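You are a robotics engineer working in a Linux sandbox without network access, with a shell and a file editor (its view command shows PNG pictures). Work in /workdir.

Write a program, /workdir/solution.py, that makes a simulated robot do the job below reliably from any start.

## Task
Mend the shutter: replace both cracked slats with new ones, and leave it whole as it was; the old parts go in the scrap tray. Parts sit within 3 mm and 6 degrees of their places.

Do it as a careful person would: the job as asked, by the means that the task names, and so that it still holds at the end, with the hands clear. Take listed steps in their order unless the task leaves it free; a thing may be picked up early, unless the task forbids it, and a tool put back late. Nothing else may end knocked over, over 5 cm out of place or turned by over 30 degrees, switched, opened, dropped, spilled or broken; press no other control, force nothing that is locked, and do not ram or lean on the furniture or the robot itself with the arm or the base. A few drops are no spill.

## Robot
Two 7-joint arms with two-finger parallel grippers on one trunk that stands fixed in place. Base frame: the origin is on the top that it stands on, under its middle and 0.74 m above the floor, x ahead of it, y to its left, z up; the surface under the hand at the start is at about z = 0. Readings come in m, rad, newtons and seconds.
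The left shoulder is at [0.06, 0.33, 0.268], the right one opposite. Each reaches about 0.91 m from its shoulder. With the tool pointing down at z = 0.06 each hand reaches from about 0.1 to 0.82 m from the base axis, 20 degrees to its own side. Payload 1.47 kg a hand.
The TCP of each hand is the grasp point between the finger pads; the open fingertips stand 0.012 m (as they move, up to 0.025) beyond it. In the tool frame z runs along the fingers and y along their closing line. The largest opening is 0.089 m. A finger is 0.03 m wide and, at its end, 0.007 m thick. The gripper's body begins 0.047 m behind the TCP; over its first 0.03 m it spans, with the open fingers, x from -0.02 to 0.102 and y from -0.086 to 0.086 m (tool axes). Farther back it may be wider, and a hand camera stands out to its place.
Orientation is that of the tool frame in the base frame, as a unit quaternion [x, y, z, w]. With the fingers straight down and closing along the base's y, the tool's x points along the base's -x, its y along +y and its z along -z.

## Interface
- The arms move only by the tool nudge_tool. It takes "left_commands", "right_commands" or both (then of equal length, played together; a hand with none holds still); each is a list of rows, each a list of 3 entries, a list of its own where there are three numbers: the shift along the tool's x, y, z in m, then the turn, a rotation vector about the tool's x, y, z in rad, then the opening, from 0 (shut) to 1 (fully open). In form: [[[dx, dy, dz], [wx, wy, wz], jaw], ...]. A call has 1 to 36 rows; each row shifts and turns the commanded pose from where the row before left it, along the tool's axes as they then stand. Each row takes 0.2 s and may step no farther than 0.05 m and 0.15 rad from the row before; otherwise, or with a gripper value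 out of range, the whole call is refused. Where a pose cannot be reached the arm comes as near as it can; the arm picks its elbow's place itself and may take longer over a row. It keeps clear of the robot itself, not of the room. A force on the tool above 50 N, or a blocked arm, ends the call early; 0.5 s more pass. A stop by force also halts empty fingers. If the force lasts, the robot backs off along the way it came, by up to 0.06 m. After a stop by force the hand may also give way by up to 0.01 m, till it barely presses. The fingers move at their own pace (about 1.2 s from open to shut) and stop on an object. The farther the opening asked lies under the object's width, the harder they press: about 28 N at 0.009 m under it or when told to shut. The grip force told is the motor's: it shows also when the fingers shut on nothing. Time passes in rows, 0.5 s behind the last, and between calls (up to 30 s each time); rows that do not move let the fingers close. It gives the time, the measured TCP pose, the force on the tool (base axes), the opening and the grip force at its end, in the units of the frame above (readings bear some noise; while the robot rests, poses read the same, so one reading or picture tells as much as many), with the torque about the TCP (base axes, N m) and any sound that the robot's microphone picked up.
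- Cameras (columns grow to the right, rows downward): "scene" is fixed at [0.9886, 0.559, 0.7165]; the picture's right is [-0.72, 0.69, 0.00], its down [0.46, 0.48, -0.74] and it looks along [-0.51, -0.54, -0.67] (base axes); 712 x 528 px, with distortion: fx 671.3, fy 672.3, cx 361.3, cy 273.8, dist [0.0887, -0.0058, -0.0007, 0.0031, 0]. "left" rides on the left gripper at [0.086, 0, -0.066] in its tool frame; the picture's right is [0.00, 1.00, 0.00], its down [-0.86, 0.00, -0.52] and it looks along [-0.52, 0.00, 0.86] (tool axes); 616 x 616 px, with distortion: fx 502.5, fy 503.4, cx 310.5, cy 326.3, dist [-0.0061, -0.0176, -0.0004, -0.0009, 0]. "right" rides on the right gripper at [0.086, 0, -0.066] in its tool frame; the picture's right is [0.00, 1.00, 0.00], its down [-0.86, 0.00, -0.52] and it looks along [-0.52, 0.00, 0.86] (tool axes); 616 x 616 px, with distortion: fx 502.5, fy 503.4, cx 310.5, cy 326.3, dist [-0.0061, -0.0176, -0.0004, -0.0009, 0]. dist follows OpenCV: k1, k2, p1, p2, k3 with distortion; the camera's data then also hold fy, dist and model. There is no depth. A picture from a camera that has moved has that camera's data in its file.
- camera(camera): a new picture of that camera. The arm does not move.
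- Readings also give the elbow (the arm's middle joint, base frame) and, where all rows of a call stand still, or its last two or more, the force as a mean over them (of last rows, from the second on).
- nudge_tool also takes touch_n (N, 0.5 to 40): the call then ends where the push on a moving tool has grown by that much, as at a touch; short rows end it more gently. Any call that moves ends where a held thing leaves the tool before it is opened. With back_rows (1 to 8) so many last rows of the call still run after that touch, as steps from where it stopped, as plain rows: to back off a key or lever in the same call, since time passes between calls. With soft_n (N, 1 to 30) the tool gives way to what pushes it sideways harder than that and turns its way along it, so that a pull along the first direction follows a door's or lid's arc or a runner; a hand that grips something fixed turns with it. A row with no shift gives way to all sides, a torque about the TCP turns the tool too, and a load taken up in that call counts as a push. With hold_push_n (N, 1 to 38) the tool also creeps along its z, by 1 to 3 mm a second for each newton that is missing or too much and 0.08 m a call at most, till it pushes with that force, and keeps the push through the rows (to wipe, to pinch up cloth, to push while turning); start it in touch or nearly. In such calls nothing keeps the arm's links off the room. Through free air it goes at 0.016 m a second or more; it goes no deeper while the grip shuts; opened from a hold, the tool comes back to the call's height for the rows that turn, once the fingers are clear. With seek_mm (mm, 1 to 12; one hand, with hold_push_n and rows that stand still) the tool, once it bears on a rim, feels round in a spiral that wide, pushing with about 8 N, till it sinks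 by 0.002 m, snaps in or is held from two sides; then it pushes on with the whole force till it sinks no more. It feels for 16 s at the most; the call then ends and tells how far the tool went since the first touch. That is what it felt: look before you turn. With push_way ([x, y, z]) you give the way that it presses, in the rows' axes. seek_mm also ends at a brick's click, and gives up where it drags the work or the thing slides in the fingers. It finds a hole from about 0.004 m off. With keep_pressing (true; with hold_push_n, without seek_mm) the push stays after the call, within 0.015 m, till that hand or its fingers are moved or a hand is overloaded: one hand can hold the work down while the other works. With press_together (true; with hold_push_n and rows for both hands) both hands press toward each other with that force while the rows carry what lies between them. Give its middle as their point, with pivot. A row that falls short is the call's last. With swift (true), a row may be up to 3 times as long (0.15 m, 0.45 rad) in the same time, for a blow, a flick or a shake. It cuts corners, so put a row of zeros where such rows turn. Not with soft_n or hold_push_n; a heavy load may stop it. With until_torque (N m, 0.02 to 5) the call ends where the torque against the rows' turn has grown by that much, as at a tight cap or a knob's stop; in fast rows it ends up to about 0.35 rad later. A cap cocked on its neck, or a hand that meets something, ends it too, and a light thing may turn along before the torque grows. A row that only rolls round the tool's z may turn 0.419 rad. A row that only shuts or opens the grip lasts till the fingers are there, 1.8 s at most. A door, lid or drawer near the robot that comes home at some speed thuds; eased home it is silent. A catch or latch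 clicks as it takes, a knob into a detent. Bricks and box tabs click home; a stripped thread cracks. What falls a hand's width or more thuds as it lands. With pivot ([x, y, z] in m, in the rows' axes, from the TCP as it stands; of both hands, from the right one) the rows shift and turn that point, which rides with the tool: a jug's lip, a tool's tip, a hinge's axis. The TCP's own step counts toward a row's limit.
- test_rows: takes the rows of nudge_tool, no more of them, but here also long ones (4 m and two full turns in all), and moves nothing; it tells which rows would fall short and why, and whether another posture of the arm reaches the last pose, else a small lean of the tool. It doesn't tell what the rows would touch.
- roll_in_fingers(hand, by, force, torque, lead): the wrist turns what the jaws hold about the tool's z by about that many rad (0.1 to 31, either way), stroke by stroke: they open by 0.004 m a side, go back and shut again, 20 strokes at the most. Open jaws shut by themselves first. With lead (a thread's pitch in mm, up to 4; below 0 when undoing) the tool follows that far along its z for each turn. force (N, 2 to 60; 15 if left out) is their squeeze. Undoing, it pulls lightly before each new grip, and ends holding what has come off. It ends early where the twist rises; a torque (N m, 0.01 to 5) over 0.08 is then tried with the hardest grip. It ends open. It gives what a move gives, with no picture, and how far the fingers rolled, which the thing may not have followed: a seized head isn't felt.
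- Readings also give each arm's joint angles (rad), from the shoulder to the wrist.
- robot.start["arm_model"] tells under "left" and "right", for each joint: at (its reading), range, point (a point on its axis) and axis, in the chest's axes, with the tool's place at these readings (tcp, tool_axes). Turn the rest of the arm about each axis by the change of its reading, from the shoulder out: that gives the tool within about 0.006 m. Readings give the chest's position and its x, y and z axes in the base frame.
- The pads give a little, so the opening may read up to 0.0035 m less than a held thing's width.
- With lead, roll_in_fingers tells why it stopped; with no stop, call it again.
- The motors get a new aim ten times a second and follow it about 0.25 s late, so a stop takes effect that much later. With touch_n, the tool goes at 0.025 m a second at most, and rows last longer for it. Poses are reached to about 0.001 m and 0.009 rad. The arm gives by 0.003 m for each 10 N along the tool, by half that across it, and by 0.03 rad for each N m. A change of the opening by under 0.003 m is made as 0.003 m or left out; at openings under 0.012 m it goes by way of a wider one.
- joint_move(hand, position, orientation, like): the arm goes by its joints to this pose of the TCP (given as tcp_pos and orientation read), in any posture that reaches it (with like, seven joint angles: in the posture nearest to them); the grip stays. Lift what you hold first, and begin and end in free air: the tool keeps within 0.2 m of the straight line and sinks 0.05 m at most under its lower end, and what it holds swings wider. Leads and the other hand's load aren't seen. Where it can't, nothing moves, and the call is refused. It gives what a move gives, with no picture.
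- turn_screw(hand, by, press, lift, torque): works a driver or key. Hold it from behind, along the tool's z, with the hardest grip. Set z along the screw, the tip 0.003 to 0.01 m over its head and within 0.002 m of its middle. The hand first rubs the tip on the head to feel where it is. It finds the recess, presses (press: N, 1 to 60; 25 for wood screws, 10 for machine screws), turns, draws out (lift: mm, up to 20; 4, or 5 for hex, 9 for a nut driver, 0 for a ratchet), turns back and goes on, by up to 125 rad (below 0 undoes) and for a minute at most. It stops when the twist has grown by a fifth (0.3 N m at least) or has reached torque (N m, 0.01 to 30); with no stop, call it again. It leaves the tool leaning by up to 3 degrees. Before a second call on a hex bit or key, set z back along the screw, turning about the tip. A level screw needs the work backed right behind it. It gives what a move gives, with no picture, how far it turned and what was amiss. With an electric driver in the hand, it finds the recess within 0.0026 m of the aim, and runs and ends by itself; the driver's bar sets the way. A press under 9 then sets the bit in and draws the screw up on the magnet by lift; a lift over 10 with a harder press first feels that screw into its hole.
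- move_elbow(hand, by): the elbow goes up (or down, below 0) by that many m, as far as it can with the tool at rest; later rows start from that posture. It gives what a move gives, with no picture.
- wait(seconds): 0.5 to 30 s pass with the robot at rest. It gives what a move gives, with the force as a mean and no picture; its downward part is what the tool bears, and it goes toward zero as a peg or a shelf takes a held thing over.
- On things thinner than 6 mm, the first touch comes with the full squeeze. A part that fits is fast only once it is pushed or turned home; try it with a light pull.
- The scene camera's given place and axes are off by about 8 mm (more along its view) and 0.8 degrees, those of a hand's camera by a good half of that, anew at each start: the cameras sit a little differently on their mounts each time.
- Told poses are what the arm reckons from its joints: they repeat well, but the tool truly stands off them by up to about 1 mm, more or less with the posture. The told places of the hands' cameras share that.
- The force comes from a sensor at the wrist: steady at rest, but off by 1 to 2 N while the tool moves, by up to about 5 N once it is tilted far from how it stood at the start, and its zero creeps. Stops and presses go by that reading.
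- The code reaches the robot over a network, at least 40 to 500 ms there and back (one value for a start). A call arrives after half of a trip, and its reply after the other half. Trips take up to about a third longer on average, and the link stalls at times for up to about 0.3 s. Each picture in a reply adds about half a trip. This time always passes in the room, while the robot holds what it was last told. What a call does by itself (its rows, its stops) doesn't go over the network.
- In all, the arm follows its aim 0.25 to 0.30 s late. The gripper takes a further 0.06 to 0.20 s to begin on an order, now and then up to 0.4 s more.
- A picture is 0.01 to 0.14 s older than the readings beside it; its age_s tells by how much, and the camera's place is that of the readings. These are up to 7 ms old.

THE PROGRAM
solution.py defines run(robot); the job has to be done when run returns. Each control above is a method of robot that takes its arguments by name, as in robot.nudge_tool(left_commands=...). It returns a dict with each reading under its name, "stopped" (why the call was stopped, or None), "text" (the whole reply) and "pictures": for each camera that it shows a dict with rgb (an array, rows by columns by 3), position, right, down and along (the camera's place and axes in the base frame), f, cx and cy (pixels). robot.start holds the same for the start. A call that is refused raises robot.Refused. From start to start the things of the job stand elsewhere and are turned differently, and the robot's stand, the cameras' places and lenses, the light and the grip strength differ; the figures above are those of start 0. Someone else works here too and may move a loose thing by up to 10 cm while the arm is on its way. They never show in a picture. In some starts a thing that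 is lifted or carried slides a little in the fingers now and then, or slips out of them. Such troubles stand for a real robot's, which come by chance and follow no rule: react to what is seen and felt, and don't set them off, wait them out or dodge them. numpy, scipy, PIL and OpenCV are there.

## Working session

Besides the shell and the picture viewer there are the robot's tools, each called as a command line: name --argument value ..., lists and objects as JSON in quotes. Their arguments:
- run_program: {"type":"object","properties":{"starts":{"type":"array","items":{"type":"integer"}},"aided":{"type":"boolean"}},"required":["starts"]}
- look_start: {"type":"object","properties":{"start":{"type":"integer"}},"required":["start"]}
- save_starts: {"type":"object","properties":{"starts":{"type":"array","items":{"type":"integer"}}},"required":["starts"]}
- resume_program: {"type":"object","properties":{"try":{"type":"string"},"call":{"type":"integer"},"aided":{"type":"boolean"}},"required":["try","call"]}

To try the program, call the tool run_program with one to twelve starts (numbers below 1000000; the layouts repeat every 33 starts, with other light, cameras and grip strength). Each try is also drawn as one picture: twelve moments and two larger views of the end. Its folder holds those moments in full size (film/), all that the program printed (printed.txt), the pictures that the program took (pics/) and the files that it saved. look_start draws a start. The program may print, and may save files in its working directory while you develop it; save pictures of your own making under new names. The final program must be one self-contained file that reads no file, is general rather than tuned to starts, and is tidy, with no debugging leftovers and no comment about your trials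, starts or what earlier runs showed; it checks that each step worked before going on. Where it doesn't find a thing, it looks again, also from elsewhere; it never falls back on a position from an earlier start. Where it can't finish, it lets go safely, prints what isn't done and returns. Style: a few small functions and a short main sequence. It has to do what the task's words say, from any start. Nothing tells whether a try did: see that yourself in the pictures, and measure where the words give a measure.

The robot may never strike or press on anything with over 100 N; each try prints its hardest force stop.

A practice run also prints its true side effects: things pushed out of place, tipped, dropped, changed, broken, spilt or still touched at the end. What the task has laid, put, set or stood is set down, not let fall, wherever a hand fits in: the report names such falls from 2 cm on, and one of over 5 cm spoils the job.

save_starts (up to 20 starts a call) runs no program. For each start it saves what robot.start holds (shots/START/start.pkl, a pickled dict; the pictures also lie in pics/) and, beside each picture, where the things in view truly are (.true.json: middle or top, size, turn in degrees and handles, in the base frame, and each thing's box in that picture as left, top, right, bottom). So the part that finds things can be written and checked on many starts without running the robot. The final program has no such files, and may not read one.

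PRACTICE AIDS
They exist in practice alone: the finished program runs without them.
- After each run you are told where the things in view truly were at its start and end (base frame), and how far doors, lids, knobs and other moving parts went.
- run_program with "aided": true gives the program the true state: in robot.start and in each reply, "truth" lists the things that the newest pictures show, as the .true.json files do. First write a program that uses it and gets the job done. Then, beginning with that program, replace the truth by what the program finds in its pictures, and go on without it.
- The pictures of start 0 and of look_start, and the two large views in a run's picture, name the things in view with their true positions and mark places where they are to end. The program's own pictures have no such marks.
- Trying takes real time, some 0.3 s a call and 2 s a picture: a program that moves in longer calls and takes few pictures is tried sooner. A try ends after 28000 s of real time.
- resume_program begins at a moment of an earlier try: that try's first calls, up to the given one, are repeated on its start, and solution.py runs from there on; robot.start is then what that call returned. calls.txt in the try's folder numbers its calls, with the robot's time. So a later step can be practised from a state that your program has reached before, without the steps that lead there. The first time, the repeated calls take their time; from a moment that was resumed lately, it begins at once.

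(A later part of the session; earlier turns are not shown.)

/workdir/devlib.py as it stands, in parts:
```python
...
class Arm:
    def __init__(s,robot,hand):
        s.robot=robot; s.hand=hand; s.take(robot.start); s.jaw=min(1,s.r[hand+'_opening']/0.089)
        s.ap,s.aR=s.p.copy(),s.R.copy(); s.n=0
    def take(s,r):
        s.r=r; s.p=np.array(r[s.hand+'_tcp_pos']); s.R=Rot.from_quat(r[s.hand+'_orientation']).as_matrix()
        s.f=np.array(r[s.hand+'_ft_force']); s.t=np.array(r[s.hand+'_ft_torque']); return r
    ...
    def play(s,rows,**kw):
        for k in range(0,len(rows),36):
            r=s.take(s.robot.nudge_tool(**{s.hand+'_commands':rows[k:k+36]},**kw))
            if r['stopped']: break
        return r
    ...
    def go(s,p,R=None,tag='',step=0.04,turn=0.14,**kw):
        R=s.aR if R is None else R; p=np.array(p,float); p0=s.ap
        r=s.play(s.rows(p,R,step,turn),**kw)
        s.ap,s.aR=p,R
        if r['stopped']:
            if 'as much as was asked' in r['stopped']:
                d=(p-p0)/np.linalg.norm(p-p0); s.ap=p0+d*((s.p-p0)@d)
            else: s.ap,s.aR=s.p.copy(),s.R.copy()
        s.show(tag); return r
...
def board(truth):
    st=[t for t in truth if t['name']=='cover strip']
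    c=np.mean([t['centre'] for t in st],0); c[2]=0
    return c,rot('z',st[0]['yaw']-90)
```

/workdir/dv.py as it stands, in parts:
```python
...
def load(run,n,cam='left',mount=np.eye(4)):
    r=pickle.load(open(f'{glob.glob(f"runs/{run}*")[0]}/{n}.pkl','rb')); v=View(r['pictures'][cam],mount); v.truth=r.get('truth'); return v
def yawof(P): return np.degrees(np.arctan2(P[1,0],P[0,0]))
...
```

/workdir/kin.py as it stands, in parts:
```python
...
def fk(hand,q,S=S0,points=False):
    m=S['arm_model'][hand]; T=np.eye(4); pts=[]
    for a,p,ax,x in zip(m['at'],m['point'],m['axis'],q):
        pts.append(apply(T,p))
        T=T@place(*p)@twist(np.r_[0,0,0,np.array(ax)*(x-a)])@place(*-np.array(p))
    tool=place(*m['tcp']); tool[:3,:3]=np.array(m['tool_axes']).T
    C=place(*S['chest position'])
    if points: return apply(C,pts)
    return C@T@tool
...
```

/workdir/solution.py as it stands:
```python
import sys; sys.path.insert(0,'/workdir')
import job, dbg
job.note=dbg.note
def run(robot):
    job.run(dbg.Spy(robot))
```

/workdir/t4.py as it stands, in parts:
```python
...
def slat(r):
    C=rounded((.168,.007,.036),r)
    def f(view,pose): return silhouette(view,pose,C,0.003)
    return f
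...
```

View /workdir/v/a.png

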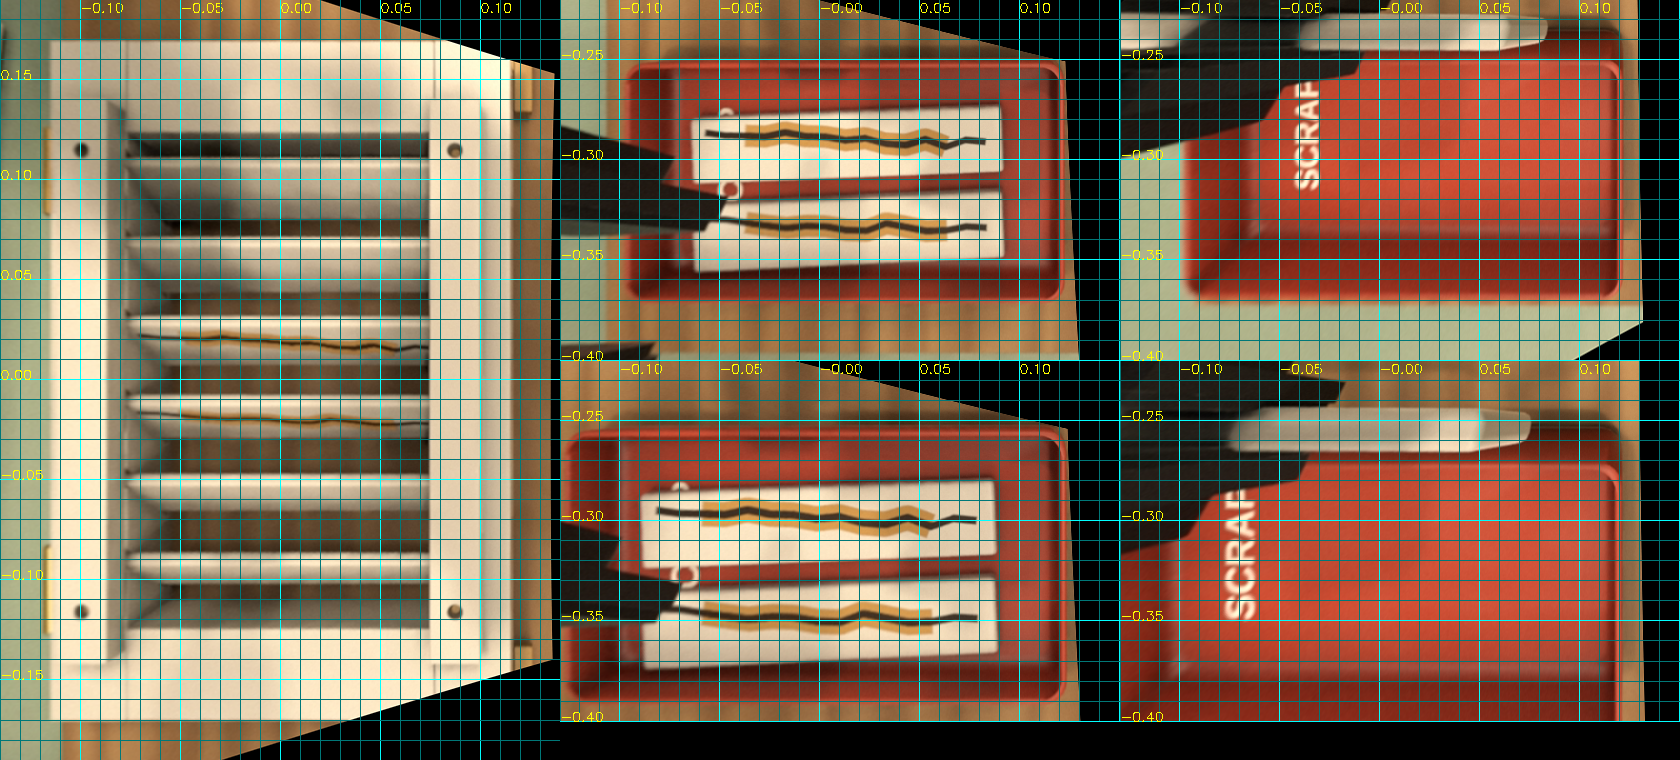

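```bash
cd /workdir && mkdir -p old && cp job.py vis.py old/ && cat > vis.py <<'EOF'
import itertools

import cv2
import numpy as np
from numpy.linalg import inv, norm
from scipy.ndimage import gaussian_filter1d, map_coordinates
from scipy.optimize import least_squares
from scipy.spatial.transform import Rotation

RANDOM = np.random.default_rng(0)


# Geometry. A pose is a 4 x 4 matrix; a box is a pair of its middle's pose and its size.

def twist(steps):
    """The pose for a shift and a rotation vector, or for an array of them."""
    steps = np.array(steps, float)
    pose = np.zeros(steps.shape[:-1] + (4, 4))
    pose[..., :3, :3] = Rotation.from_rotvec(steps[..., 3:].copy()).as_matrix()
    pose[..., :3, 3], pose[..., 3, 3] = steps[..., :3], 1
    return pose


def untwist(pose):
    return np.r_[pose[:3, 3], Rotation.from_matrix(pose[:3, :3]).as_rotvec()]


def place(x=0.0, y=0.0, z=0.0, yaw=0.0, roll=0.0, pitch=0.0):
    return twist(np.r_[x, y, z, Rotation.from_euler("ZXY", [yaw, roll, pitch], degrees=True).as_rotvec()])


def apply(pose, points):
    return np.asarray(points, float) @ pose[:3, :3].T + pose[:3, 3]


def raised(pose, height):
    return place(z=height) @ pose


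def levelled(pose):
    """The level pose on the table under this one."""
    return place(*pose[:2, 3], yaw=np.degrees(np.arctan2(pose[1, 0], pose[0, 0])))


def apart(a, b, reach=0.1):
    ends = [(reach, 0, 0), (-reach, 0, 0)]
    return norm(apply(a, ends) - apply(b, ends), axis=1).max()


def ramp(x, zero, one):
    return np.clip((x - zero) / (one - zero), 0, 1)


def lattice(*axes):
    return np.array(list(itertools.product(*axes)), float)


def clearance(points, boxes):
    """How far the nearest of the points stays outside the boxes; below zero inside."""
    return min((np.abs(apply(inv(pose), points)) - np.divide(size, 2)).max(1).min() for pose, size in boxes)


def polyline(corners, pitch):
    stops = [np.linspace(a, b, int(np.ceil(norm(np.subtract(b, a)) / pitch)) + 1)
             for a, b in zip(corners[:-1], corners[1:])]
    return np.concatenate([np.stack([s[:-1], s[1:]], 1) for s in stops])


def circle(x, y, z, radius, count=16):
    turn = np.linspace(0, -2 * np.pi, count + 1)
    return np.column_stack([x + radius * np.cos(turn), y + radius * np.sin(turn), np.full(count + 1, z)])


def rounded_box(size, radius):
    ball = lattice((0, 1), (0, 1), (0, 1))[1:]
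    corner = np.divide(size, 2) - radius + radius * ball / norm(ball, axis=1, keepdims=True)
    return np.concatenate([corner * signs for signs in CORNERS])


CORNERS = lattice((-1, 1), (-1, 1), (-1, 1))
WIRES = np.array([np.linspace(a, b, 12) for a, b in itertools.combinations(CORNERS, 2) if (a != b).sum() == 1])
SURFACE = np.array([p for p in lattice(np.linspace(-1, 1, 12), *[(-1, -0.7, 0.7, 1)] * 2) if abs(p[1:]).max() == 1])
HALF_TURNS = [np.diag([*signs, 1]) for signs in CORNERS if signs.prod() > 0]


# Vision.

class View:
    """One picture, with maps of its colours and the means to project into it."""

    def __init__(self, picture, mount=np.eye(4)):
        self.lens, self.mount = picture, mount
        axes = np.column_stack([picture[name] for name in ("right", "down", "along")])
        self.told = twist(np.r_[picture["position"], Rotation.from_matrix(axes).as_rotvec()])
        self.eye = self.told[:3, 3]
        rgb = picture["rgb"].astype(np.float32)
        r, g, b = cv2.split(cv2.GaussianBlur(rgb, (0, 0), 0.8) + 1)
        warm, ruddy = (r - b) / (r + b), (r - g) / (r + g)
        self.blue = rgb[..., 2] / 255
        self.white = ramp(warm, 0.29, 0.21) * ramp(b, 45, 70)
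        self.wood = ramp(warm, 0.21, 0.29) * ramp(ruddy, 0.28, 0.22)
        self.red = ramp(ruddy, 0.22, 0.28) * ramp(warm, 0.75, 0.68)
        fingers = (r < 60) & (warm < 0.25)
        fingers[:int(0.6 * len(fingers))] = False
        self.clear = 1 - cv2.dilate(fingers.astype(np.float32), np.ones((9, 9)))

    def project(self, points, nudge=np.eye(4)):
        local = apply(inv(self.told @ self.mount @ nudge), points)
        x, y = (np.clip(local[..., k] / np.maximum(local[..., 2], 1e-3), -1.2, 1.2) for k in (0, 1))
        k1, k2, p1, p2, k3 = self.lens.get("dist", np.zeros(5))
        rr = x * x + y * y
        scale = 1 + rr * (k1 + rr * (k2 + rr * k3))
        column = x * scale + 2 * p1 * x * y + p2 * (rr + 2 * x * x)
        row = y * scale + p1 * (rr + 2 * y * y) + 2 * p2 * x * y
        return np.stack([column * self.lens["f"] + self.lens["cx"],
                         row * self.lens.get("fy", self.lens["f"]) + self.lens["cy"]], -1)

    def edges(self, segments, reach, tone):
        """For each segment, the nearby place in the picture where the tone rises across it."""
        a, b, middle = (self.project(p) for p in (segments[:, 0], segments[:, 1], segments.mean(1)))
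        along = (b - a) / np.maximum(norm(b - a, axis=1, keepdims=True), 1e-6)
        normal = along[:, ::-1] * (1, -1)
        steps = np.arange(-reach - 2, reach + 2.1, 0.5)
        lines = middle[:, None] + steps[:, None] * normal[:, None]
        seen = sample(self.clear, lines).min(1) > 0.5
        profile = np.mean([sample(getattr(self, tone), lines + k * along[:, None]) for k in (-1, 0, 1)], 0)
        rise = gaussian_filter1d(profile, 1.5, order=1)
        best = (rise * np.exp(-0.5 * (steps / reach) ** 2))[:, 4:-4].argmax(1) + 4
        index = np.arange(len(best))
        best += rise[index[:, None], best[:, None] + (-1, 0, 1)].argmax(1) - 1
        before, peak, after = (rise[index, best + k] for k in (-1, 0, 1))
        sharp = seen & (peak > 0.01) & (peak >= before) & (peak >= after)
        shift = steps[best] + 0.25 * (after - before) / np.maximum(2 * peak - before - after, 1e-8)
        return seen, sharp, normal, middle + shift[:, None] * normal

    def silhouette(self, pose, hull):
        """The segments of a convex body that make its outline in this view."""
        pixels = self.project(apply(pose, hull))
        order = cv2.convexHull(pixels.astype(np.float32), clockwise=True, returnPoints=False)[:, 0]
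        pieces = [np.zeros((0, 2, 3))]
        for a, b in zip(order, np.roll(order, -1)):
            length = norm(pixels[a] - pixels[b])
            if length > 1.5:
                pieces.append(polyline(hull[[a, b]], norm(hull[a] - hull[b]) / min(length / 12, 50)))
        return np.concatenate(pieces)

    def news(self, boxes):
        """Maps of the white areas and of the edges that the known boxes do not explain."""
        covered, drawn = np.zeros((2, *self.white.shape), np.float32)
        for pose, size in boxes:
            wires = self.project(apply(pose, WIRES * size / 2)).round().astype(np.int32)
            cv2.fillConvexPoly(covered, cv2.convexHull(wires.reshape(-1, 2)), 1)
            cv2.polylines(drawn, list(wires), False, 1, 5)
        slope = np.hypot(*np.gradient(cv2.GaussianBlur(np.log(self.blue + 0.1), (0, 0), 1)))
        crest = slope / (cv2.dilate(slope, np.ones((5, 5))) + 1e-6)
        edge = ramp(slope, 0.008, 0.03) * crest ** 2 * cv2.dilate(self.white, np.ones((5, 5))) * (1 - drawn)
        return self.clear * (self.white * (2 - np.maximum(covered, drawn)) - 1), self.clear * edge


def sample(image, pixels):
    return map_coordinates(image, [pixels[..., 1], pixels[..., 0]], order=1)


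def fit(views, outline, pose, slack, reaches=(16, 8, 3), mount_slack=(0,) * 6, tone="blue"):
    """Moves an outline onto the edges in the views; gives its pose and the share of it that fits."""
    start, mount = pose, views[0].mount
    x = np.zeros(12)

    def misfit(x):
        moved, nudge = start @ twist(x[:6] * slack), twist(x[6:] * mount_slack)
        return np.concatenate([((v.project(apply(moved, p), nudge) - f) * n).sum(1) for v, p, n, f in hits])

    def cost(x, soft):
        gaps = misfit(x)
        return np.r_[np.sign(gaps) * soft * np.sqrt(np.log1p((gaps / soft) ** 2)), x]

    for reach in reaches:
        hits, wanted = [], 0
        for view in views:
            segments = outline(view, pose)
            seen, sharp, normal, found = view.edges(apply(pose, segments), reach, tone)
            hits.append((view, segments.mean(1)[sharp], normal[sharp], found[sharp]))
            wanted += seen.sum()
            view.mount = mount
        x = least_squares(cost, x, max_nfev=12, args=(reach / 4,)).x
        pose, fitting = start @ twist(x[:6] * slack), (np.abs(misfit(x)) < 1.5).sum()
        for view in views:
            view.mount = mount @ twist(x[6:] * mount_slack)
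    return pose, fitting / max(wanted, 20)


def match(views, layers, centre, span, yaws, cell):
    """Slides and turns a flat pattern of colours over the table; gives its best pose and score."""
    size = max(np.hypot(abs(x) + dx / 2, abs(y) + dy / 2) for _, _, fields in layers for x, y, dx, dy, _ in fields)
    half, rim = int(span / cell), int(size / cell) + 1
    gx, gy = np.meshgrid(*[np.arange(-half - rim, half + rim + 1) * cell] * 2)
    kx, ky = np.meshgrid(*[np.arange(-rim, rim + 1) * cell] * 2)
    maps = []
    for colour, z, _ in layers:
        pixels = [view.project(apply(centre, np.dstack([gx, gy, np.full_like(gx, z)]))) for view in views]
        seen = sum(sample(v.clear, p) for v, p in zip(views, pixels))
        total = sum(sample(v.clear * (2 * getattr(v, colour) - 1), p) for v, p in zip(views, pixels))
        maps.append(np.float32(total / np.maximum(seen, 1)))
    results = []
    for yaw in yaws:
        u, v, _ = apply(place(yaw=-yaw), np.dstack([kx, ky, 0 * kx])).transpose(2, 0, 1)
        score = 0
        for image, (_, _, fields) in zip(maps, layers):
            kernel = sum(weight * ramp(abs(u - x), (dx + cell) / 2, (dx - cell) / 2) * cell / dx
                         * ramp(abs(v - y), (dy + cell) / 2, (dy - cell) / 2) * cell / dy
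                         for x, y, dx, dy, weight in fields)
            score = score + cv2.matchTemplate(image, np.float32(kernel), cv2.TM_CCORR)
        _, top, _, (column, row) = cv2.minMaxLoc(score)
        results.append((centre @ place((column - half) * cell, (row - half) * cell, yaw=yaw), top))
    return max(results, key=lambda result: result[1])


def evidence(view, area, edge, size, poses):
    """How well a white box at each of the poses explains what is new in a view."""
    normals = np.trunc(SURFACE)
    on_face = np.abs(normals).sum(1) == 1
    turns, middles = poses[:, :3, :3], poses[:, :3, 3]
    pixels = view.project(SURFACE * size / 2 @ turns.transpose(0, 2, 1) + middles[:, None])
    eyes = np.einsum("nji,nj->ni", turns, view.eye - middles)
    facing = np.maximum((eyes / norm(eyes, axis=1, keepdims=True))[:, None] * normals, 0)
    faces, visible = facing[:, on_face] @ (0, size[2], size[1]) / max(size[1:]), facing[:, ~on_face].any(-1)
    return (4 * (faces * sample(area, pixels[:, on_face])).mean(1)
            + 2 * (visible * sample(edge, pixels[:, ~on_face])).mean(1))


def hunt(views, boxes, size, centre, span, turn):
    """Finds a loose white part that lies in any attitude round a level pose; gives its pose and score."""
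    low, high = (-span, -span, 0.014, -turn, -90, -12), (span, span, 0.062, turn, 90, 12)
    steps = RANDOM.uniform(low, high, (8000, 6))
    steps[:, 3:] = Rotation.from_euler("ZYX", steps[:, [3, 5, 4]], degrees=True).as_rotvec()
    poses, news = centre @ twist(steps), [view.news(boxes) for view in views]
    for blur in (10, 5, 2.5, 1.2):
        maps = [[cv2.GaussianBlur(image, (0, 0), blur) for image in pair] for pair in news]
        for _ in range(8):
            scores = np.mean([evidence(view, *pair, size, poses) for view, pair in zip(views, maps)], 0)
            best = poses[np.argsort(-scores)[:100]]
            spread = blur * np.array([0.0015, 0.0005, 0.0005, 0.08, 0.006, 0.006]) * RANDOM.lognormal(0, 0.8, (900, 6))
            poses = np.concatenate([best, np.repeat(best, 9, 0) @ twist(RANDOM.normal(0, spread))])
    return poses[0], scores.max()
EOF
cat > job.py <<'EOF'
from vis import *
def note(*a, **k): pass
def dump(*a, **k): pass


# The work. The shutter's frame has x along the slats, y along the strips and z = 0 on the table.
# A part's frame has x along it and y the way that the fingers close on it.

BOARD_Z, FRAME_Z, CARRY_Z = 0.010, 0.046, 0.064
PEG_X, PEG_Y, HOLE = 0.089, 0.11, 0.0037
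GROOVES = np.linspace(-0.1, 0.1, 6)
SLAT_SEATS = [place(0, y, 0.030, roll=-35) for y in GROOVES]
STRIP_SEATS = {side: place(side * PEG_X, 0, 0.0525, yaw=90) for side in (1, -1)}
STRIP_SPOTS = {1: place(0.155, 0, 0.0165, yaw=90), -1: place(0.02, 0.21, 0.0165)}
TRAY_SPOTS = [place(0, y, 0.0175) for y in (-0.026, 0.022)]
RACK = place(0.01, 0.3)

FIXTURES = ([(place(z=-0.04), (2, 2, 0.1))]
            + [(place(side * 0.096, 0, 0.028), (0.038, 0.34, 0.036)) for side in (1, -1)]
            + [(place(0, side * 0.147, 0.028), (0.154, 0.046, 0.036)) for side in (1, -1)]
            + [(place(x, y, 0.05), (0.006, 0.006, 0.01)) for x, y in lattice((PEG_X, -PEG_X), (PEG_Y, -PEG_Y))]
            + [(place(x, y, 0.014), (0.03, 0.03, 0.008)) for x, y in lattice((0.112, -0.112), (0.167, -0.167))]
            + [(RACK @ place(side * 0.065, 0, 0.019), (0.014, 0.11, 0.018)) for side in (1, -1)]
            + [(place(-0.3, 0, 0.01), (0.28, 0.9, 0.02))])
TRAY = ([(place(z=0.012), (0.22, 0.12, 0.004))]
        + [(place(side * 0.1085, 0, 0.0225), (0.003, 0.12, 0.025)) for side in (1, -1)]
        + [(place(0, side * 0.0585, 0.0225), (0.22, 0.003, 0.025)) for side in (1, -1)])


class Part:
    """A loose white part. Its state is 'seated', 'lying', 'found' (just now), 'held' or 'lost'."""

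    holes = ()

    def __init__(self, seat=None):
        self.seat, self.state = seat, "lost" if seat is None else "seated"
        self.pose = self.held = None

    def outline(self, view, pose):
        holes = [polyline(circle(x, 0, self.size[2] / 2, HOLE, 24), 1) for x in self.holes]
        return np.concatenate([view.silhouette(pose, rounded_box(self.size, self.radius)), *holes])

    def lowest(self, pose):
        return apply(pose, CORNERS * self.size / 2)[:, 2].min()


class Slat(Part):
    size, radius, grasp = np.array([0.168, 0.007, 0.036]), 0.0028, place(0.02, 0, 0.022, roll=180)


class Strip(Part):
    size, radius, grasp = np.array([0.27, 0.024, 0.013]), 0.0007, place(0.035, 0, 0.0205, roll=180)
    holes = (PEG_Y, -PEG_Y)


def stile_edges(view, pose, side):
    pieces = []
    for y in (PEG_Y, -PEG_Y):
        peg = [circle(side * PEG_X, y, z, r) for z, r in ((FRAME_Z, 0.003), (0.054, 0.003), (0.055, 0.002))]
        pieces.append(view.silhouette(pose, np.vstack(peg))[:, ::-1])
    notch = [(0.077, -0.0049), (0.0852, -0.0049), (0.0852, 0.0049), (0.077, 0.0049)]
    for y in GROOVES + 0.0112:
        pieces.append(polyline([(side * a, y + b, FRAME_Z) for a, b in notch[::-side]], 0.003))
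        pieces.append(polyline([(side * 0.077, y - b, FRAME_Z) for b in (0.008, 0.032)[::side]], 0.006))
    return pieces


def cover_edges(side):
    top = FRAME_Z + Strip.size[2]
    return ([polyline(circle(side * PEG_X, y, top, HOLE), 1) for y in Strip.holes]
            + [polyline([(side * 0.077, y, top) for y in (0.12, -0.12)[::side]], 0.01)])


def shutter_outline(covered, bare):
    """The shutter's outline, with a strip on the covered sides and none on the bare ones."""
    def outline(view, pose):
        eye = apply(inv(pose), view.eye)
        rim = np.array([(0.115 * x, 0.17 * y, FRAME_Z) for x, y in ((1, -1), (1, 1), (-1, 1), (-1, -1), (1, -1))])
        pieces = [polyline([a, b], 0.01) for a, b in zip(rim[:-1], rim[1:]) if np.cross(b - a, eye - a)[2] > 0]
        pieces += [piece for side in covered for piece in cover_edges(side)]
        return np.concatenate(pieces + [piece for side in bare for piece in stile_edges(view, pose, side)])
    return outline


def tray_outline(view, pose):
    corners = lattice((0.102, -0.102), (0.052, -0.052), (BOARD_Z, 0.035))
    return view.silhouette(pose, np.vstack([circle(*corner, 0.008) for corner in corners]))


def ring(length, width, band, weight):
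    return ([(0, side * (width + band) / 2, length, band, weight * 0.35) for side in (1, -1)]
            + [(side * (length + band) / 2, 0, band, width, weight * 0.15) for side in (1, -1)])


FRAME_LOOK = [("white", FRAME_Z, ring(0.17, 0.27, 0.03, 0.4) + ring(0.23, 0.34, 0.02, -0.4))]
TRAY_LOOK = [("red", 0.03, [(0, 0, 0.22, 0.12, 0.5)] + ring(0.226, 0.126, 0.015, -0.5))]
BOARD_LOOK = [("white", FRAME_Z, ring(0.17, 0.27, 0.03, 0.4)),
              ("red", 0.02, [(0.01, -0.31, 0.18, 0.08, 0.15)]),
              ("wood", BOARD_Z, [(0, 0.21, 0.26, 0.04, 0.1), (0, -0.21, 0.26, 0.04, 0.1),
                                 (0.155, 0, 0.03, 0.8, 0.15), (0, 0.385, 0.28, 0.04, 0.1)])]


# The arms. The left one does the work; the right one holds the frame down and helps to regrasp.

OPEN, TIPS = 0.089, 0.0245
SHOULDER = np.array([0.06, 0.33, 0.268])
PARK = place(0.38, -0.50, 0.33, yaw=135, roll=180)
POSTURES = {"left": [0.75, -0.1, -0.4, 2.0, 0.0, 1.2, 0.2], "right": [0.6, -0.6, -0.6, 2.0, -0.4, 1.5, -2.3]}
AIMS = [(0, 0), (0, 0), (0.0007, 0), (0, -0.0007), (-0.0007, 0), (0, 0.0007)]


class Trouble(Exception):
    """A step did not work out."""


def check(condition, why):
    if not condition:
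        raise Trouble(why)


def reachable(tool):
    x, y, z = apply(inv(tool), SHOULDER) + (0, 0, 0.247)
    return np.hypot(np.hypot(x, y) - 0.076, z) < 0.64


def hand_points(shut, wide):
    """Points on the gripper, in the tool's frame, while it closes from one opening to another."""
    profile = [(shut / 2 + 0.002, TIPS), (wide / 2, TIPS)] + [
        (wide / 2 + out, z) for out, z in ((0.007, TIPS), (0.007, 0.016), (0.012, 0.007), (0.012, -0.005),
                                           (0.016, -0.02), (0.045, -0.047))]
    fingers = [(x, side * y, z) for x, side in lattice(np.linspace(-0.015, 0.015, 5), (1, -1)) for y, z in profile]
    return np.vstack([fingers, lattice((0.05, 0.1), (-0.03, 0.03), (-0.047,))])


class Arm:
    def __init__(self, robot, hand):
        self.robot, self.hand, self.mount = robot, hand, np.eye(4)
        self.width, self.holding = OPEN, False
        self.read(robot.start)

    def read(self, reply):
        turn = Rotation.from_quat(reply[self.hand + "_orientation"]).as_rotvec()
        self.pose = twist(np.r_[reply[self.hand + "_tcp_pos"], turn])
        self.opening, self.stopped = reply[self.hand + "_opening"], reply["stopped"]
        self.heard = str(reply.get("heard"))

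    def send(self, steps, **options):
        rows = [[step[:3], step[3:], self.width / OPEN] for step in np.array(steps, float).tolist()]
        for first in range(0, len(rows), 36):
            self.read(self.robot.nudge_tool(**{self.hand + "_commands": rows[first:first + 36]}, **options))
            if self.holding and self.opening < 0.003:
                self.holding = False
                raise Trouble("the part slipped out of the fingers")
            if self.stopped:
                break

    def move(self, goal, step=0.035, **options):
        way = untwist(inv(self.pose) @ goal)
        count = int(max(norm(way[:3]) / step, norm(way[3:]) / 0.14)) + 1
        stops = twist(np.linspace(np.zeros(6), way, count + 1))
        self.send([untwist(inv(a) @ b) for a, b in zip(stops[:-1], stops[1:])], **options)

    def go(self, goal, step=0.035, within=0.003):
        """Moves through free air, and corrects until the tool is close to the goal."""
        for _ in range(4):
            self.move(goal, step)
            check(not self.stopped or "left the tool" in self.stopped, f"the {self.hand} hand was stopped")
            if apart(self.pose, goal) < within:
                return
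        check(apart(self.pose, goal) < 0.01, f"the {self.hand} hand does not reach its place")

    def back(self, distance, step=0.02):
        self.move(self.pose @ place(z=-distance), step)

    def rise(self, height):
        self.move(raised(self.pose, max(height - self.pose[2, 3], 0)))

    def unwind(self, goal):
        """Goes to a pose by the joints, into a posture that leaves the wrist room to turn."""
        turn = Rotation.from_matrix(goal[:3, :3]).as_quat().tolist()
        try:
            self.read(self.robot.joint_move(hand=self.hand, position=goal[:3, 3].tolist(), orientation=turn,
                                            like=POSTURES[self.hand]))
        except self.robot.Refused:
            self.go(goal)

    def jaws(self, width):
        self.width, self.holding = min(width, OPEN), False
        self.send([np.zeros(6)])

    def grip(self, size, tolerance=0.003):
        self.jaws(0)
        self.holding = abs(self.opening - size) < tolerance
        check(self.holding, "the fingers missed the part")

    def let_go(self):
        """Sets down whatever the fingers hold, frees them and rises."""
        loaded, self.holding = self.holding, False
        if loaded:
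            self.move(raised(self.pose, 0.02 - self.pose[2, 3]), 0.005, touch_n=3)
        self.jaws(max(self.opening + 0.012, self.width))
        self.back(0.03)
        self.rise(0.15)

    def look(self):
        return View(self.robot.camera(camera=self.hand)["pictures"][self.hand], self.mount)

    def look_at(self, target, count=3):
        """Views of a level pose from several sides, as far as they are in reach."""
        tools = [target @ place(z=0.03, roll=roll, pitch=-15) @ place(0.06, 0, 0.17, roll=180)
                 for roll in (0, -28, 28, -14, 14, -42, 42, -52)]
        views = []
        for tool in [tool for tool in tools if reachable(tool)][:count]:
            self.width = self.width and OPEN
            self.go(tool)
            views.append(self.look())
        return views


class Job:
    def __init__(self, robot):
        self.robot, self.arm, self.helper = robot, Arm(robot, "left"), Arm(robot, "right")
        self.strips = {side: Strip(seat) for side, seat in STRIP_SEATS.items()}
        self.slats, self.spares = [Slat(seat) for seat in SLAT_SEATS], [Slat(), Slat()]
        self.parts = [*self.strips.values(), *self.slats, *self.spares]
        self.shutter = self.tray = None

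    # Seeing.

    def over(self, x, y, z, yaw=0, roll=0):
        return self.shutter @ place(x, y, z, roll=roll) @ place(yaw=yaw, roll=180)

    def boxes(self, without):
        """All that is known to be on the table, but for one part."""
        return ([(self.shutter @ pose, size) for pose, size in FIXTURES]
                + [(self.tray @ pose, size) for pose, size in TRAY]
                + [(part.pose, part.size) for part in self.parts if part is not without and part.state != "lost"])

    def set_shutter(self, pose):
        self.shutter = pose
        for part in self.parts:
            if part.state == "seated":
                part.pose = pose @ part.seat

    def survey(self):
        """Finds the shutter and the tray, calibrates the hand's camera and gives the cracked slats."""
        self.helper.unwind(PARK)
        views = [View(picture) for picture in self.robot.start["pictures"].values()]
        for _ in range(3):
            self.shutter, score = match(views, BOARD_LOOK, place(0.45), 0.4, range(-180, 180, 3), 0.008)
            note("coarse", self.shutter, score)
            self.arm.unwind(self.over(0.03, 0.07, 0.3))
            views = []
            for spot in ((0, -0.07, 0.26, -90), (0.03, 0, 0.26), (0.03, 0.12, 0.2, 0, -35), (0, 0.07, 0.26, 90)):
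                self.arm.go(self.over(*spot))
                views.append(self.arm.look())
            pose, _ = match(views, FRAME_LOOK, self.shutter, 0.04, range(-4, 5), 0.002)
            pose, quality = fit(views, shutter_outline((1, -1), ()), pose, (0.01, 0.01, 0.001, 0.001, 0.001, 0.03),
                                (20, 10, 5, 3, 3), (0.005,) * 3 + (0.01,) * 3)
            note("survey", pose, quality, untwist(views[0].mount) * 1000)
            if quality > 0.7:
                break
            views.append(View(self.robot.camera(camera="scene")["pictures"]["scene"]))
        check(quality > 0.7, "the shutter is not to be seen")
        self.arm.mount, self.tray = views[0].mount, pose @ place(0.01, -0.31)
        self.set_shutter(pose)
        marks = self.marks(views[0])
        return [self.slats[k] for k in sorted(np.argsort(marks)[-2:])]

    def marks(self, view):
        """For each seat, the share of its slat's upper face that is not white."""
        face = lattice(np.linspace(-0.06, 0.06, 60), [-Slat.size[1] / 2], np.linspace(-0.006, 0.012, 12))
        marks = [1 - sample(view.white, view.project(apply(self.shutter @ seat, face))).mean() for seat in SLAT_SEATS]
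        note("marks", np.round(marks, 2))
        return marks

    def sight_shutter(self, view, sides=(1, -1)):
        covered = [side for side in sides if self.strips[side].state == "seated"]
        outline = shutter_outline(covered, set(sides) - set(covered))
        pose, quality = fit([view], outline, self.shutter, (0.004, 0.004, 0.001, 0.002, 0.002, 0.015))
        note("shutter", pose, quality)
        check(quality > 0.5, "the shutter is not where it was")
        self.set_shutter(pose)

    def sight_tray(self, view):
        for attempt in range(3):
            if attempt:
                self.arm.go(self.tray @ place(0.03, 0.09, 0.08 + 0.06 * attempt, roll=145))
                view = self.arm.look()
            guesses = [self.tray, match([view], TRAY_LOOK, self.tray, 0.12, range(-40, 41, 2), 0.003)[0]]
            pose, quality = max((fit([view], tray_outline, guess, (0.01, 0.01, 0.001, 0.002, 0.002, 0.1),
                                     (24, 12, 6, 3), tone="red") for guess in guesses), key=lambda result: result[1])
            note("tray", pose, quality)
            self.tray = levelled(pose if quality > 0.3 else guesses[1])
            if quality > 0.6:
                return
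        raise Trouble("the scrap tray is not to be seen")

    def sight_held(self, part, view):
        """Measures how the part sits in the fingers, where it may have slid."""
        guesses = [self.arm.pose @ inv(part.held) @ place(x) for x in (0, 0.008, -0.008, 0.016, -0.016)]
        pose, quality = max((fit([view], part.outline, guess, (0.004, 0.001, 0.004, 0.01, 0.06, 0.01), (24, 12, 6, 3))
                             for guess in guesses), key=lambda result: result[1])
        note("held", np.round(untwist(part.held @ inv(self.arm.pose) @ pose) * ([1000] * 3 + [57.3] * 3), 2), quality)
        check(quality > 0.5, "the part is not to be seen in the fingers")
        part.held = inv(pose) @ self.arm.pose

    def sight_lying(self, part):
        """Looks for the part where it was left, and searches for it if it is not there."""
        upward = np.abs(part.pose[2, :3]) > 0.7
        slack = np.r_[np.where(upward, 0.001, 0.01), 0.03, np.where(upward[1:], 0.05, 0.003)]
        pose, quality = fit([self.arm.look()], part.outline, part.pose, slack, (24, 12, 6, 3))
        note("lying", pose, quality)
        if quality > 0.75:
            part.pose, part.state = pose, "found"
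        else:
            self.search(part)

    def search(self, part):
        """Looks round the part's last place from several sides, and then all over the board."""
        x, y, _ = apply(inv(self.shutter), part.pose[:3, 3])
        part.state = "lost"
        for station in (y, y - 0.12, y + 0.12, -0.22, 0, 0.25):
            target = self.shutter @ place(np.clip(x, -0.02, 0.08), np.clip(station, -0.3, 0.36))
            views = self.arm.look_at(target)
            centre, turn = (levelled(part.pose), 45) if station == y else (target, 90)
            pose, score = hunt(views, self.boxes(part), part.size, centre, 0.13, turn) if views else (None, 0)
            note("search", pose, score)
            dump(views=views, boxes=self.boxes(part), size=part.size, centre=centre, turn=turn, pose=pose)
            if score > 0.35:
                part.pose, part.state = pose, "found"
                return
        raise Trouble("a part is not to be found")

    # Handling.

    def plan(self, part):
        """The best grasp that leaves the fingers room: the part's pose, turned to suit, the tool's and the opening."""
        heading, boxes, choices = self.shutter[:3, :2].sum(1), self.boxes(part), []
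        for half_turn, quarter, lean in itertools.product(HALF_TURNS, (0, 1), (0, 8, -8, 16, -16, 24, -24)):
            pose, across, deep = part.pose @ half_turn, part.size[1 + quarter], part.size[2 - quarter]
            axes = place(roll=90 * quarter + lean)
            if pose[:3, 0] @ heading < 0 or (pose @ axes)[2, 2] < 0.65:
                continue
            dip = min(deep / 2 - 0.0012, 0.0205 - deep / 2) + (across > 3 * deep) * across / 2 * abs(lean) / 57
            for shift, shy, gap in lattice((0, -0.01, 0.015, 0.03), (0, 0.15, 0.3), (0.016, 0.01, 0.006)):
                tool = pose @ axes @ place(part.grasp[0, 3] + shift, 0, TIPS - dip + shy * deep, roll=180)
                cost = (4 * quarter + abs(lean) / 8 + 40 * abs(shift) + 300 * shy * (shy * deep > dip + deep / 8)
                        + 3 * shy - 100 * gap)
                choices.append((cost, pose, tool, across, across + gap + deep * abs(lean) / 57))
        best, lowest = None, 20
        for cost, pose, tool, across, width in sorted(choices, key=lambda choice: choice[0]):
            if cost < lowest and reachable(tool):
                room = clearance(apply(tool, hand_points(across, width)), boxes)
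                cost += 1000 * max(0.001 - room, 0)
                if room > -0.002 and cost < lowest:
                    best, lowest = (pose, tool, width), cost
        note("plan", lowest, *(best and (np.round(untwist(inv(part.grasp) @ inv(best[0]) @ best[1]) * ([1000] * 3 + [57.3] * 3), 1), best[2]) or ()))
        return best

    def drag(self, part):
        """Draws a part that the fingers cannot get round sideways into the open, with the fingertips."""
        arm, boxes = self.arm, self.boxes(part)[1:]
        level = max((levelled(part.pose @ turn) for turn in HALF_TURNS),
                    key=lambda pose: pose[:3, 0] @ self.shutter[:3, :2].sum(1))
        lane = lattice(np.linspace(-0.03, 0.05, 9), (0.025, 0.035, 0.045, 0.055), [part.pose[2, 3]])
        side = max((1, -1), key=lambda side: clearance(apply(level, lane * (1, side, 1)), boxes) + RANDOM.normal(0, 0.002))
        tool = level @ place(0, side * 0.004, part.pose[2, 3] + TIPS, roll=180)
        arm.width = 0
        arm.go(raised(tool, 0.07))
        arm.go(raised(tool, 0.025))
        arm.move(raised(tool, -0.01), 0.004, touch_n=3)
        arm.move(arm.pose @ place(0, -side * 0.025), 0.002, hold_push_n=4)
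        arm.rise(0.15)

    def fetch(self, part):
        """Takes a part from wherever it is, so that it hangs upright in the left hand."""
        if part.state == "seated":
            return self.pull(part)
        if part.state == "lying":
            self.arm.width = part.size[1] + 0.016
            self.arm.go(raised(levelled(part.pose) @ part.grasp, 0.13))
            self.sight_lying(part)
        grasp = self.plan(part) if part.attempts % 3 < 2 else None
        if grasp is None:
            self.drag(part)
        check(grasp is not None, "the fingers have no room round the part")
        part.pose, tool, self.arm.width = grasp
        self.arm.go(tool @ place(z=-0.08))
        self.arm.go(tool @ place(z=-0.025), within=0.001)
        self.arm.move(tool, 0.004, touch_n=4)
        check(apart(self.arm.pose, tool) < 0.006, "the fingers met something")
        upright = abs(tool[:3, 1] @ part.pose[:3, 1]) > 0.7
        self.close_on(part, 1 if upright else 2)
        self.lift(part)
        if not upright:
            self.regrasp(part)

    def close_on(self, part, axis=1):
        """Grips the part across one of its axes, which the fingers turn and centre between them."""
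        self.arm.grip(part.size[axis], 0.003 if axis == 1 else 0.005)
        x, _, z = apply(inv(self.arm.pose), part.pose[:3, 3])
        part.held, part.state = place(roll=90 * (axis - 1)) @ place(-x, 0, z, roll=180), "held"

    def lift(self, part):
        low = part.lowest(self.arm.pose @ inv(part.held))
        self.arm.back(max(CARRY_Z - low, 0.01) / -self.arm.pose[2, 2], 0.006)

    def pull(self, part):
        """Draws a part out of its seat; for a strip, the right hand holds the frame down."""
        arm, helper = self.arm, self.helper
        arm.width = part.size[1] + 0.016
        arm.go(part.pose @ raised(part.grasp, 0.065))
        self.sight_shutter(arm.look())
        if isinstance(part, Strip):
            helper.width = 0
            helper.go(self.over(0, -0.148, 0.2, 180))
            helper.go(self.over(0, -0.148, 0.082, 180))
            helper.move(self.over(0, -0.148, 0.06, 180), 0.004, touch_n=4)
            helper.back(-0.006, 0.002)
        arm.go(part.pose @ raised(part.grasp, 0.03), within=0.001)
        arm.move(part.pose @ part.grasp, 0.005, touch_n=5)
        self.close_on(part)
        arm.back(0.012, 0.002)
        self.lift(part)
        self.park_helper()

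    def park_helper(self):
        if apart(self.helper.pose, PARK) > 0.02:
            if self.helper.holding:
                self.helper.let_go()
            self.helper.back(0.08)
            self.helper.rise(0.2)
            self.helper.go(PARK)

    def regrasp(self, part):
        """The right hand takes the part by its end and turns it upright; the left one takes it again."""
        arm, helper = self.arm, self.helper
        meeting = place(*self.shutter[:2, 3], 0.14, yaw=90)
        arm.go(meeting @ place(part.held[0, 3], 0, 0.02, roll=180))
        part.pose = max((arm.pose @ inv(part.held) @ turn for turn in HALF_TURNS),
                        key=lambda pose: 2 * pose[:3, 0] @ meeting[:3, 0] + pose[:3, 2] @ (0.5, 0, 1))
        end = place(0.008 - part.size[0] / 2, roll=180, pitch=90)
        helper.width = part.size[1] + 0.03
        helper.go(part.pose @ end @ place(z=-0.08))
        helper.move(part.pose @ end, 0.005, touch_n=4)
        helper.grip(part.size[1], 0.005)
        arm.jaws(arm.opening + 0.02)
        arm.back(0.07)
        helper.go(meeting @ end)
        part.pose, arm.width = helper.pose @ inv(end), part.size[1] + 0.025
        arm.go(part.pose @ raised(part.grasp, 0.05))
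        pose, quality = fit([arm.look()], part.outline, part.pose, (0.006, 0.002, 0.006, 0.02, 0.06, 0.02), (24, 12, 6, 3))
        note("handed", np.round(untwist(inv(part.pose) @ pose) * ([1000] * 3 + [57.3] * 3), 2), quality)
        part.pose = pose if quality > 0.5 else part.pose
        arm.move(part.pose @ part.grasp, 0.005, touch_n=4)
        self.close_on(part)
        helper.jaws(part.size[1] + 0.03)
        self.park_helper()

    def put_down(self, part, pose):
        """Lowers the held part until it rests at about that pose, and lets it go."""
        self.arm.go(raised(pose @ part.held, 0.03))
        self.arm.move(raised(pose @ part.held, -0.008), 0.004, touch_n=3)
        self.arm.jaws(part.size[1] + 0.011)
        part.state = "lying"
        self.arm.back(0.035)
        self.arm.rise(0.15)

    def insert(self, part, seat, peep, clear, sides):
        """Sets the held part into its seat. It is measured at 'peep' and enters from 'clear' above the seat."""
        for aim in AIMS:
            self.arm.go(self.shutter @ seat @ peep @ part.held)
            view = self.arm.look()
            self.sight_shutter(view, sides)
            self.sight_held(part, view)
            goal = self.shutter @ seat @ place(*aim)
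            self.arm.go(goal @ place(z=peep[2, 3]) @ part.held)
            self.arm.go(goal @ place(z=clear) @ part.held, within=0.0005)
            self.arm.move(goal @ place(z=-0.004) @ part.held, clear / 10, touch_n=5)
            short = apply(inv(goal) @ self.arm.pose, inv(part.held)[:3, 3])[2]
            note("in", untwist(inv(goal) @ self.arm.pose @ inv(part.held)) * 1000)
            if short < clear / 3:
                self.arm.jaws(part.size[1] + 0.013)
                part.pose, part.state = self.shutter @ seat, "lying"
                return
            self.arm.go(goal @ place(z=peep[2, 3]) @ part.held, 0.01)
        raise Trouble("the part does not enter its seat")

    def press(self, part, seat, force):
        """Presses the part into its seat with the shut fingertips; gives how far it then stands out."""
        arm, top = self.arm, self.shutter @ seat @ place(z=part.size[2] / 2 + TIPS, roll=180)
        arm.back(0.035)
        arm.jaws(0)
        arm.go(top @ place(z=-0.014), within=0.001)
        arm.move(top @ place(z=0.006), 0.002, touch_n=4)
        if force > 4:
            arm.send(np.zeros((10, 6)), hold_push_n=force)
        proud, snapped = -apply(inv(top), arm.pose[:3, 3])[2], "snap" in arm.heard
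        note("pressed", proud * 1000, snapped)
        arm.back(0.06)
        return proud, snapped

    # The steps of the job.

    def remove_strip(self, strip, side):
        self.fetch(strip)
        spot = self.shutter @ STRIP_SPOTS[side]
        self.arm.go(raised(spot @ strip.held, CARRY_Z - BOARD_Z))
        self.sight_held(strip, self.arm.look())
        self.put_down(strip, spot)
        strip.pose = spot

    def in_tray(self, slat):
        ends = apply(inv(self.tray) @ slat.pose, [(x * slat.size[0] / 2, 0, 0) for x in (1, -1)])
        return slat.state == "found" and (np.abs(ends) < (0.107, 0.052, 0.035)).all()

    def scrap_slat(self, slat, spot):
        if self.in_tray(slat):
            return
        self.fetch(slat)
        self.arm.go(self.tray @ place(0.02, 0.1, 0.1, roll=145))
        view = self.arm.look()
        self.sight_held(slat, view)
        self.sight_tray(view)
        self.put_down(slat, self.tray @ spot @ place(0, -0.018, -0.0015, roll=-35) @ place(z=0.018))
        slat.pose = self.tray @ spot @ place(roll=-90)
        self.sight_lying(slat)
        check(self.in_tray(slat), "the old slat is not in the tray")

    def fit_slat(self, slat, seat):
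        if slat.pose is None:
            slat.pose = self.shutter @ RACK
            self.search(slat)
        self.fetch(slat)
        self.insert(slat, seat, place(-0.008, 0, 0.06), 0.045, (1, -1))
        check(abs(self.press(slat, seat, 4)[0]) < 0.003, "the new slat is not down in its grooves")
        slat.seat, slat.state = seat, "seated"

    def fit_strip(self, strip, side):
        self.fetch(strip)
        self.insert(strip, strip.seat, place(0, 0.04 * side, 0.02), 0.013, (side,))
        check(any(self.press(strip, strip.seat, force)[1] for force in (28, 36)), "the strip did not snap home")
        strip.state = "seated"

    def insist(self, step, part, *arguments):
        """Runs a step on a part. After trouble, frees the hands, finds the part again and starts over."""
        for part.attempts in range(8):
            try:
                return step(part, *arguments)
            except Trouble as trouble:
                note("TROUBLE", trouble)
                last = trouble
                self.recover(part)
        raise last

    def recover(self, part):
        if part.state == "held":
            part.pose = self.arm.pose @ inv(part.held)
        self.free_hands()
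        if part.state != "seated":
            self.search(part)

    def free_hands(self):
        if not self.arm.holding:
            self.arm.let_go()
        self.park_helper()
        if self.arm.holding:
            self.arm.let_go()


def mend(job):
    cracked = job.survey()
    for side, strip in job.strips.items():
        job.insist(job.remove_strip, strip, side)
    for old, new, spot in zip(cracked, job.spares, TRAY_SPOTS):
        job.insist(job.scrap_slat, old, spot)
        job.insist(job.fit_slat, new, old.seat)
    for side in (-1, 1):
        job.insist(job.fit_strip, job.strips[side], side)
    job.arm.rise(0.25)


def run(robot):
    job = Job(robot)
    try:
        mend(job)
    except Trouble as why:
        print("NOT DONE:", why)
        job.free_hands()
EOF
cat > dbg.py <<'EOF'
"""Development wrapper: logs every call, and the truth where there is one. The program itself never sees the truth."""
import numpy as np, pickle, sys, builtins, time
np.set_printoptions(precision=4,suppress=True,linewidth=200)
def print(*a):
    with open('log.txt','a') as f: builtins.print(*a,file=f)
SPY=None
class Spy:
    def __init__(s,robot,drop=None):
        global SPY; SPY=s
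        s.r=robot; s.start=dict(robot.start); s.Refused=robot.Refused; s.n=0; s.known=[]; s.drop=drop; s.T=None; s.last=None
        s.truth(s.start.pop('truth',None))
    def truth(s,T):
        if T: s.T=T
        for t in T or []:
            if 'centre' not in t or 'yaw' not in t or t['centre'][2]<-0.1 and 'sl' not in t['name'] and 'strip' not in t['name']: continue
            same=[k for k in s.known if k['name']==t['name'] and np.linalg.norm(np.subtract(k['centre'],t['centre']))<0.0025 and abs(k['tilt']-t['tilt'])<4]
            if not same:
                if s.n: print('      TRUE',t['name'],t['centre'],'yaw',t['yaw'],'tilt',t['tilt'],t['foot_top_z'])
                s.known.append(t)
    def __getattr__(s,name):
        def call(**kw):
            s.n+=1
            f=sys._getframe(1); names=[]
            while f and f.f_code.co_name not in('run','mend'): names.append(f.f_code.co_name); f=f.f_back
            where='>'.join(n for n in names[::-1] if n not in('send','move','insist','<listcomp>','<dictcomp>','<lambda>','<genexpr>'))
            r=s.drop(s,where,kw) if s.drop and name=='nudge_tool' else None
            if r is None: r=getattr(s.r,name)(**kw)
            if name=='camera':
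                pickle.dump(dict(r,last=s.last),open(f'p{s.n:03d}.pkl','wb')); print(f'{s.n:3d} PIC {kw["camera"]} {where}')
            else:
                h='left' if 'left_commands' in kw or kw.get('hand')=='left' else 'right'
                if h+'_tcp_pos' in r:
                    s.last={k:v for k,v in r.items() if k not in('text','pictures','truth')}
                    st=r['stopped'] or ''
                    if 'as much as was asked' in st: st='TOUCH'
                    print(f"{s.n:3d} {h[0]} t={r['time_s']:.0f} {where} p={r[h+'_tcp_pos']} f={r[h+'_ft_force']} o={r[h+'_opening']} {r.get('heard','')} {st and 'STOP '+st}")
                else: print(s.n,name,r['text'])
            r=dict(r); s.truth(r.pop('truth',None))
            return r
        return call
def note(*a):
    out=[]
    for x in a:
        if isinstance(x,np.ndarray) and x.shape==(4,4):
            from scipy.spatial.transform import Rotation
            out.append(f"{x[:3,3]} ypr={np.round(Rotation.from_matrix(x[:3,:3]).as_euler('ZXY',degrees=True),2)}")
        elif isinstance(x,(float,np.floating)): out.append(f'{x:.3f}')
        else: out.append(str(x))
    print('    #',*out)
def dump(views,**k):
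    pickle.dump(dict(k,views=[(v.lens,v.mount) for v in views],truth=SPY.T),open(f'h{SPY.n:03d}.pkl','wb'))
class Dropper:
    """Test rig: lets go of the carried part at a random row, to exercise the recovery."""
    def __init__(s,seed,chance,most=99,only=''): s.g=np.random.default_rng(seed); s.chance=chance; s.left=most; s.only=only
    def __call__(s,spy,where,kw):
        import re
        rows=kw.get('left_commands')
        if not rows or not spy.last or rows[0][2]>0 or spy.last['left_opening']<0.004 or len(kw)>1 or not s.left: return
        if any(w in where for w in('jaws','regrasp','let_go','press')) or not re.search(s.only,where): return
        if where.endswith('pull>back') : return
        length=sum(np.linalg.norm(r[0]) for r in rows)
        if s.g.random()>s.chance*(length+0.02)/0.3: return
        s.left-=1; k=int(s.g.integers(len(rows))); w=(spy.last['left_opening']+0.012)/0.089
        print('    DROP',where,k,'of',len(rows))
        spy.r.nudge_tool(left_commands=rows[:k]+[[r[0],r[1],w] for r in rows[k:k+3]])
        spy.r.nudge_tool(left_commands=[[[0,0,-0.03],[0,0,0],w]])
        r=dict(spy.r.nudge_tool(left_commands=[[[0,0,0],[0,0,0],0]])); r['stopped']='the held thing left the tool'
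        return r
EOF
cat > devsolution.py <<'EOF'
import sys; sys.path.insert(0,'/workdir')
import job, dbg
job.note=dbg.note; job.dump=dbg.dump
def run(robot):
    job.run(dbg.Spy(robot))
EOF
cp devsolution.py solution.py
cat > lg <<'EOF'
#!/bin/bash
# lg RUNGLOB PATTERN WIDTH
for d in /workdir/runs/$1; do echo "== $(basename $d)"; grep -E "${2:-.}" $d/log.txt | sed 's/, /,/g; s/  */ /g; s/\[ /[/g' | cut -c1-${3:-190}; done
EOF
python - <<'EOF'
from job import *
import time
np.set_printoptions(precision=3,suppress=True)
print(SURFACE.shape, WIRES.shape, len(HALF_TURNS))
end = place(0.008 - 0.084, roll=180, pitch=90); print(end)
print(place(z=0.03, roll=-28, pitch=-15) @ place(0.06, 0, 0.17, roll=180))
print(place(roll=145)[:3,:3], (place(roll=-35)@place(roll=180))[:3,:3])
EOF
```

```text
(144, 3) (12, 12, 3) 4
[[ 0.    -0.     1.    -0.076]
 [ 0.    -1.    -0.     0.   ]
 [ 1.     0.     0.     0.   ]
 [ 0.     0.     0.     1.   ]]
[[ 0.966 -0.     0.259  0.014]
 [ 0.122 -0.883 -0.453  0.084]
 [ 0.229  0.469 -0.853  0.189]
 [ 0.     0.     0.     1.   ]]
[[ 1.     0.     0.   ]
 [ 0.    -0.819 -0.574]
 [ 0.     0.574 -0.819]] [[ 1.     0.     0.   ]
 [ 0.    -0.819 -0.574]
 [ 0.     0.574 -0.819]]
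```

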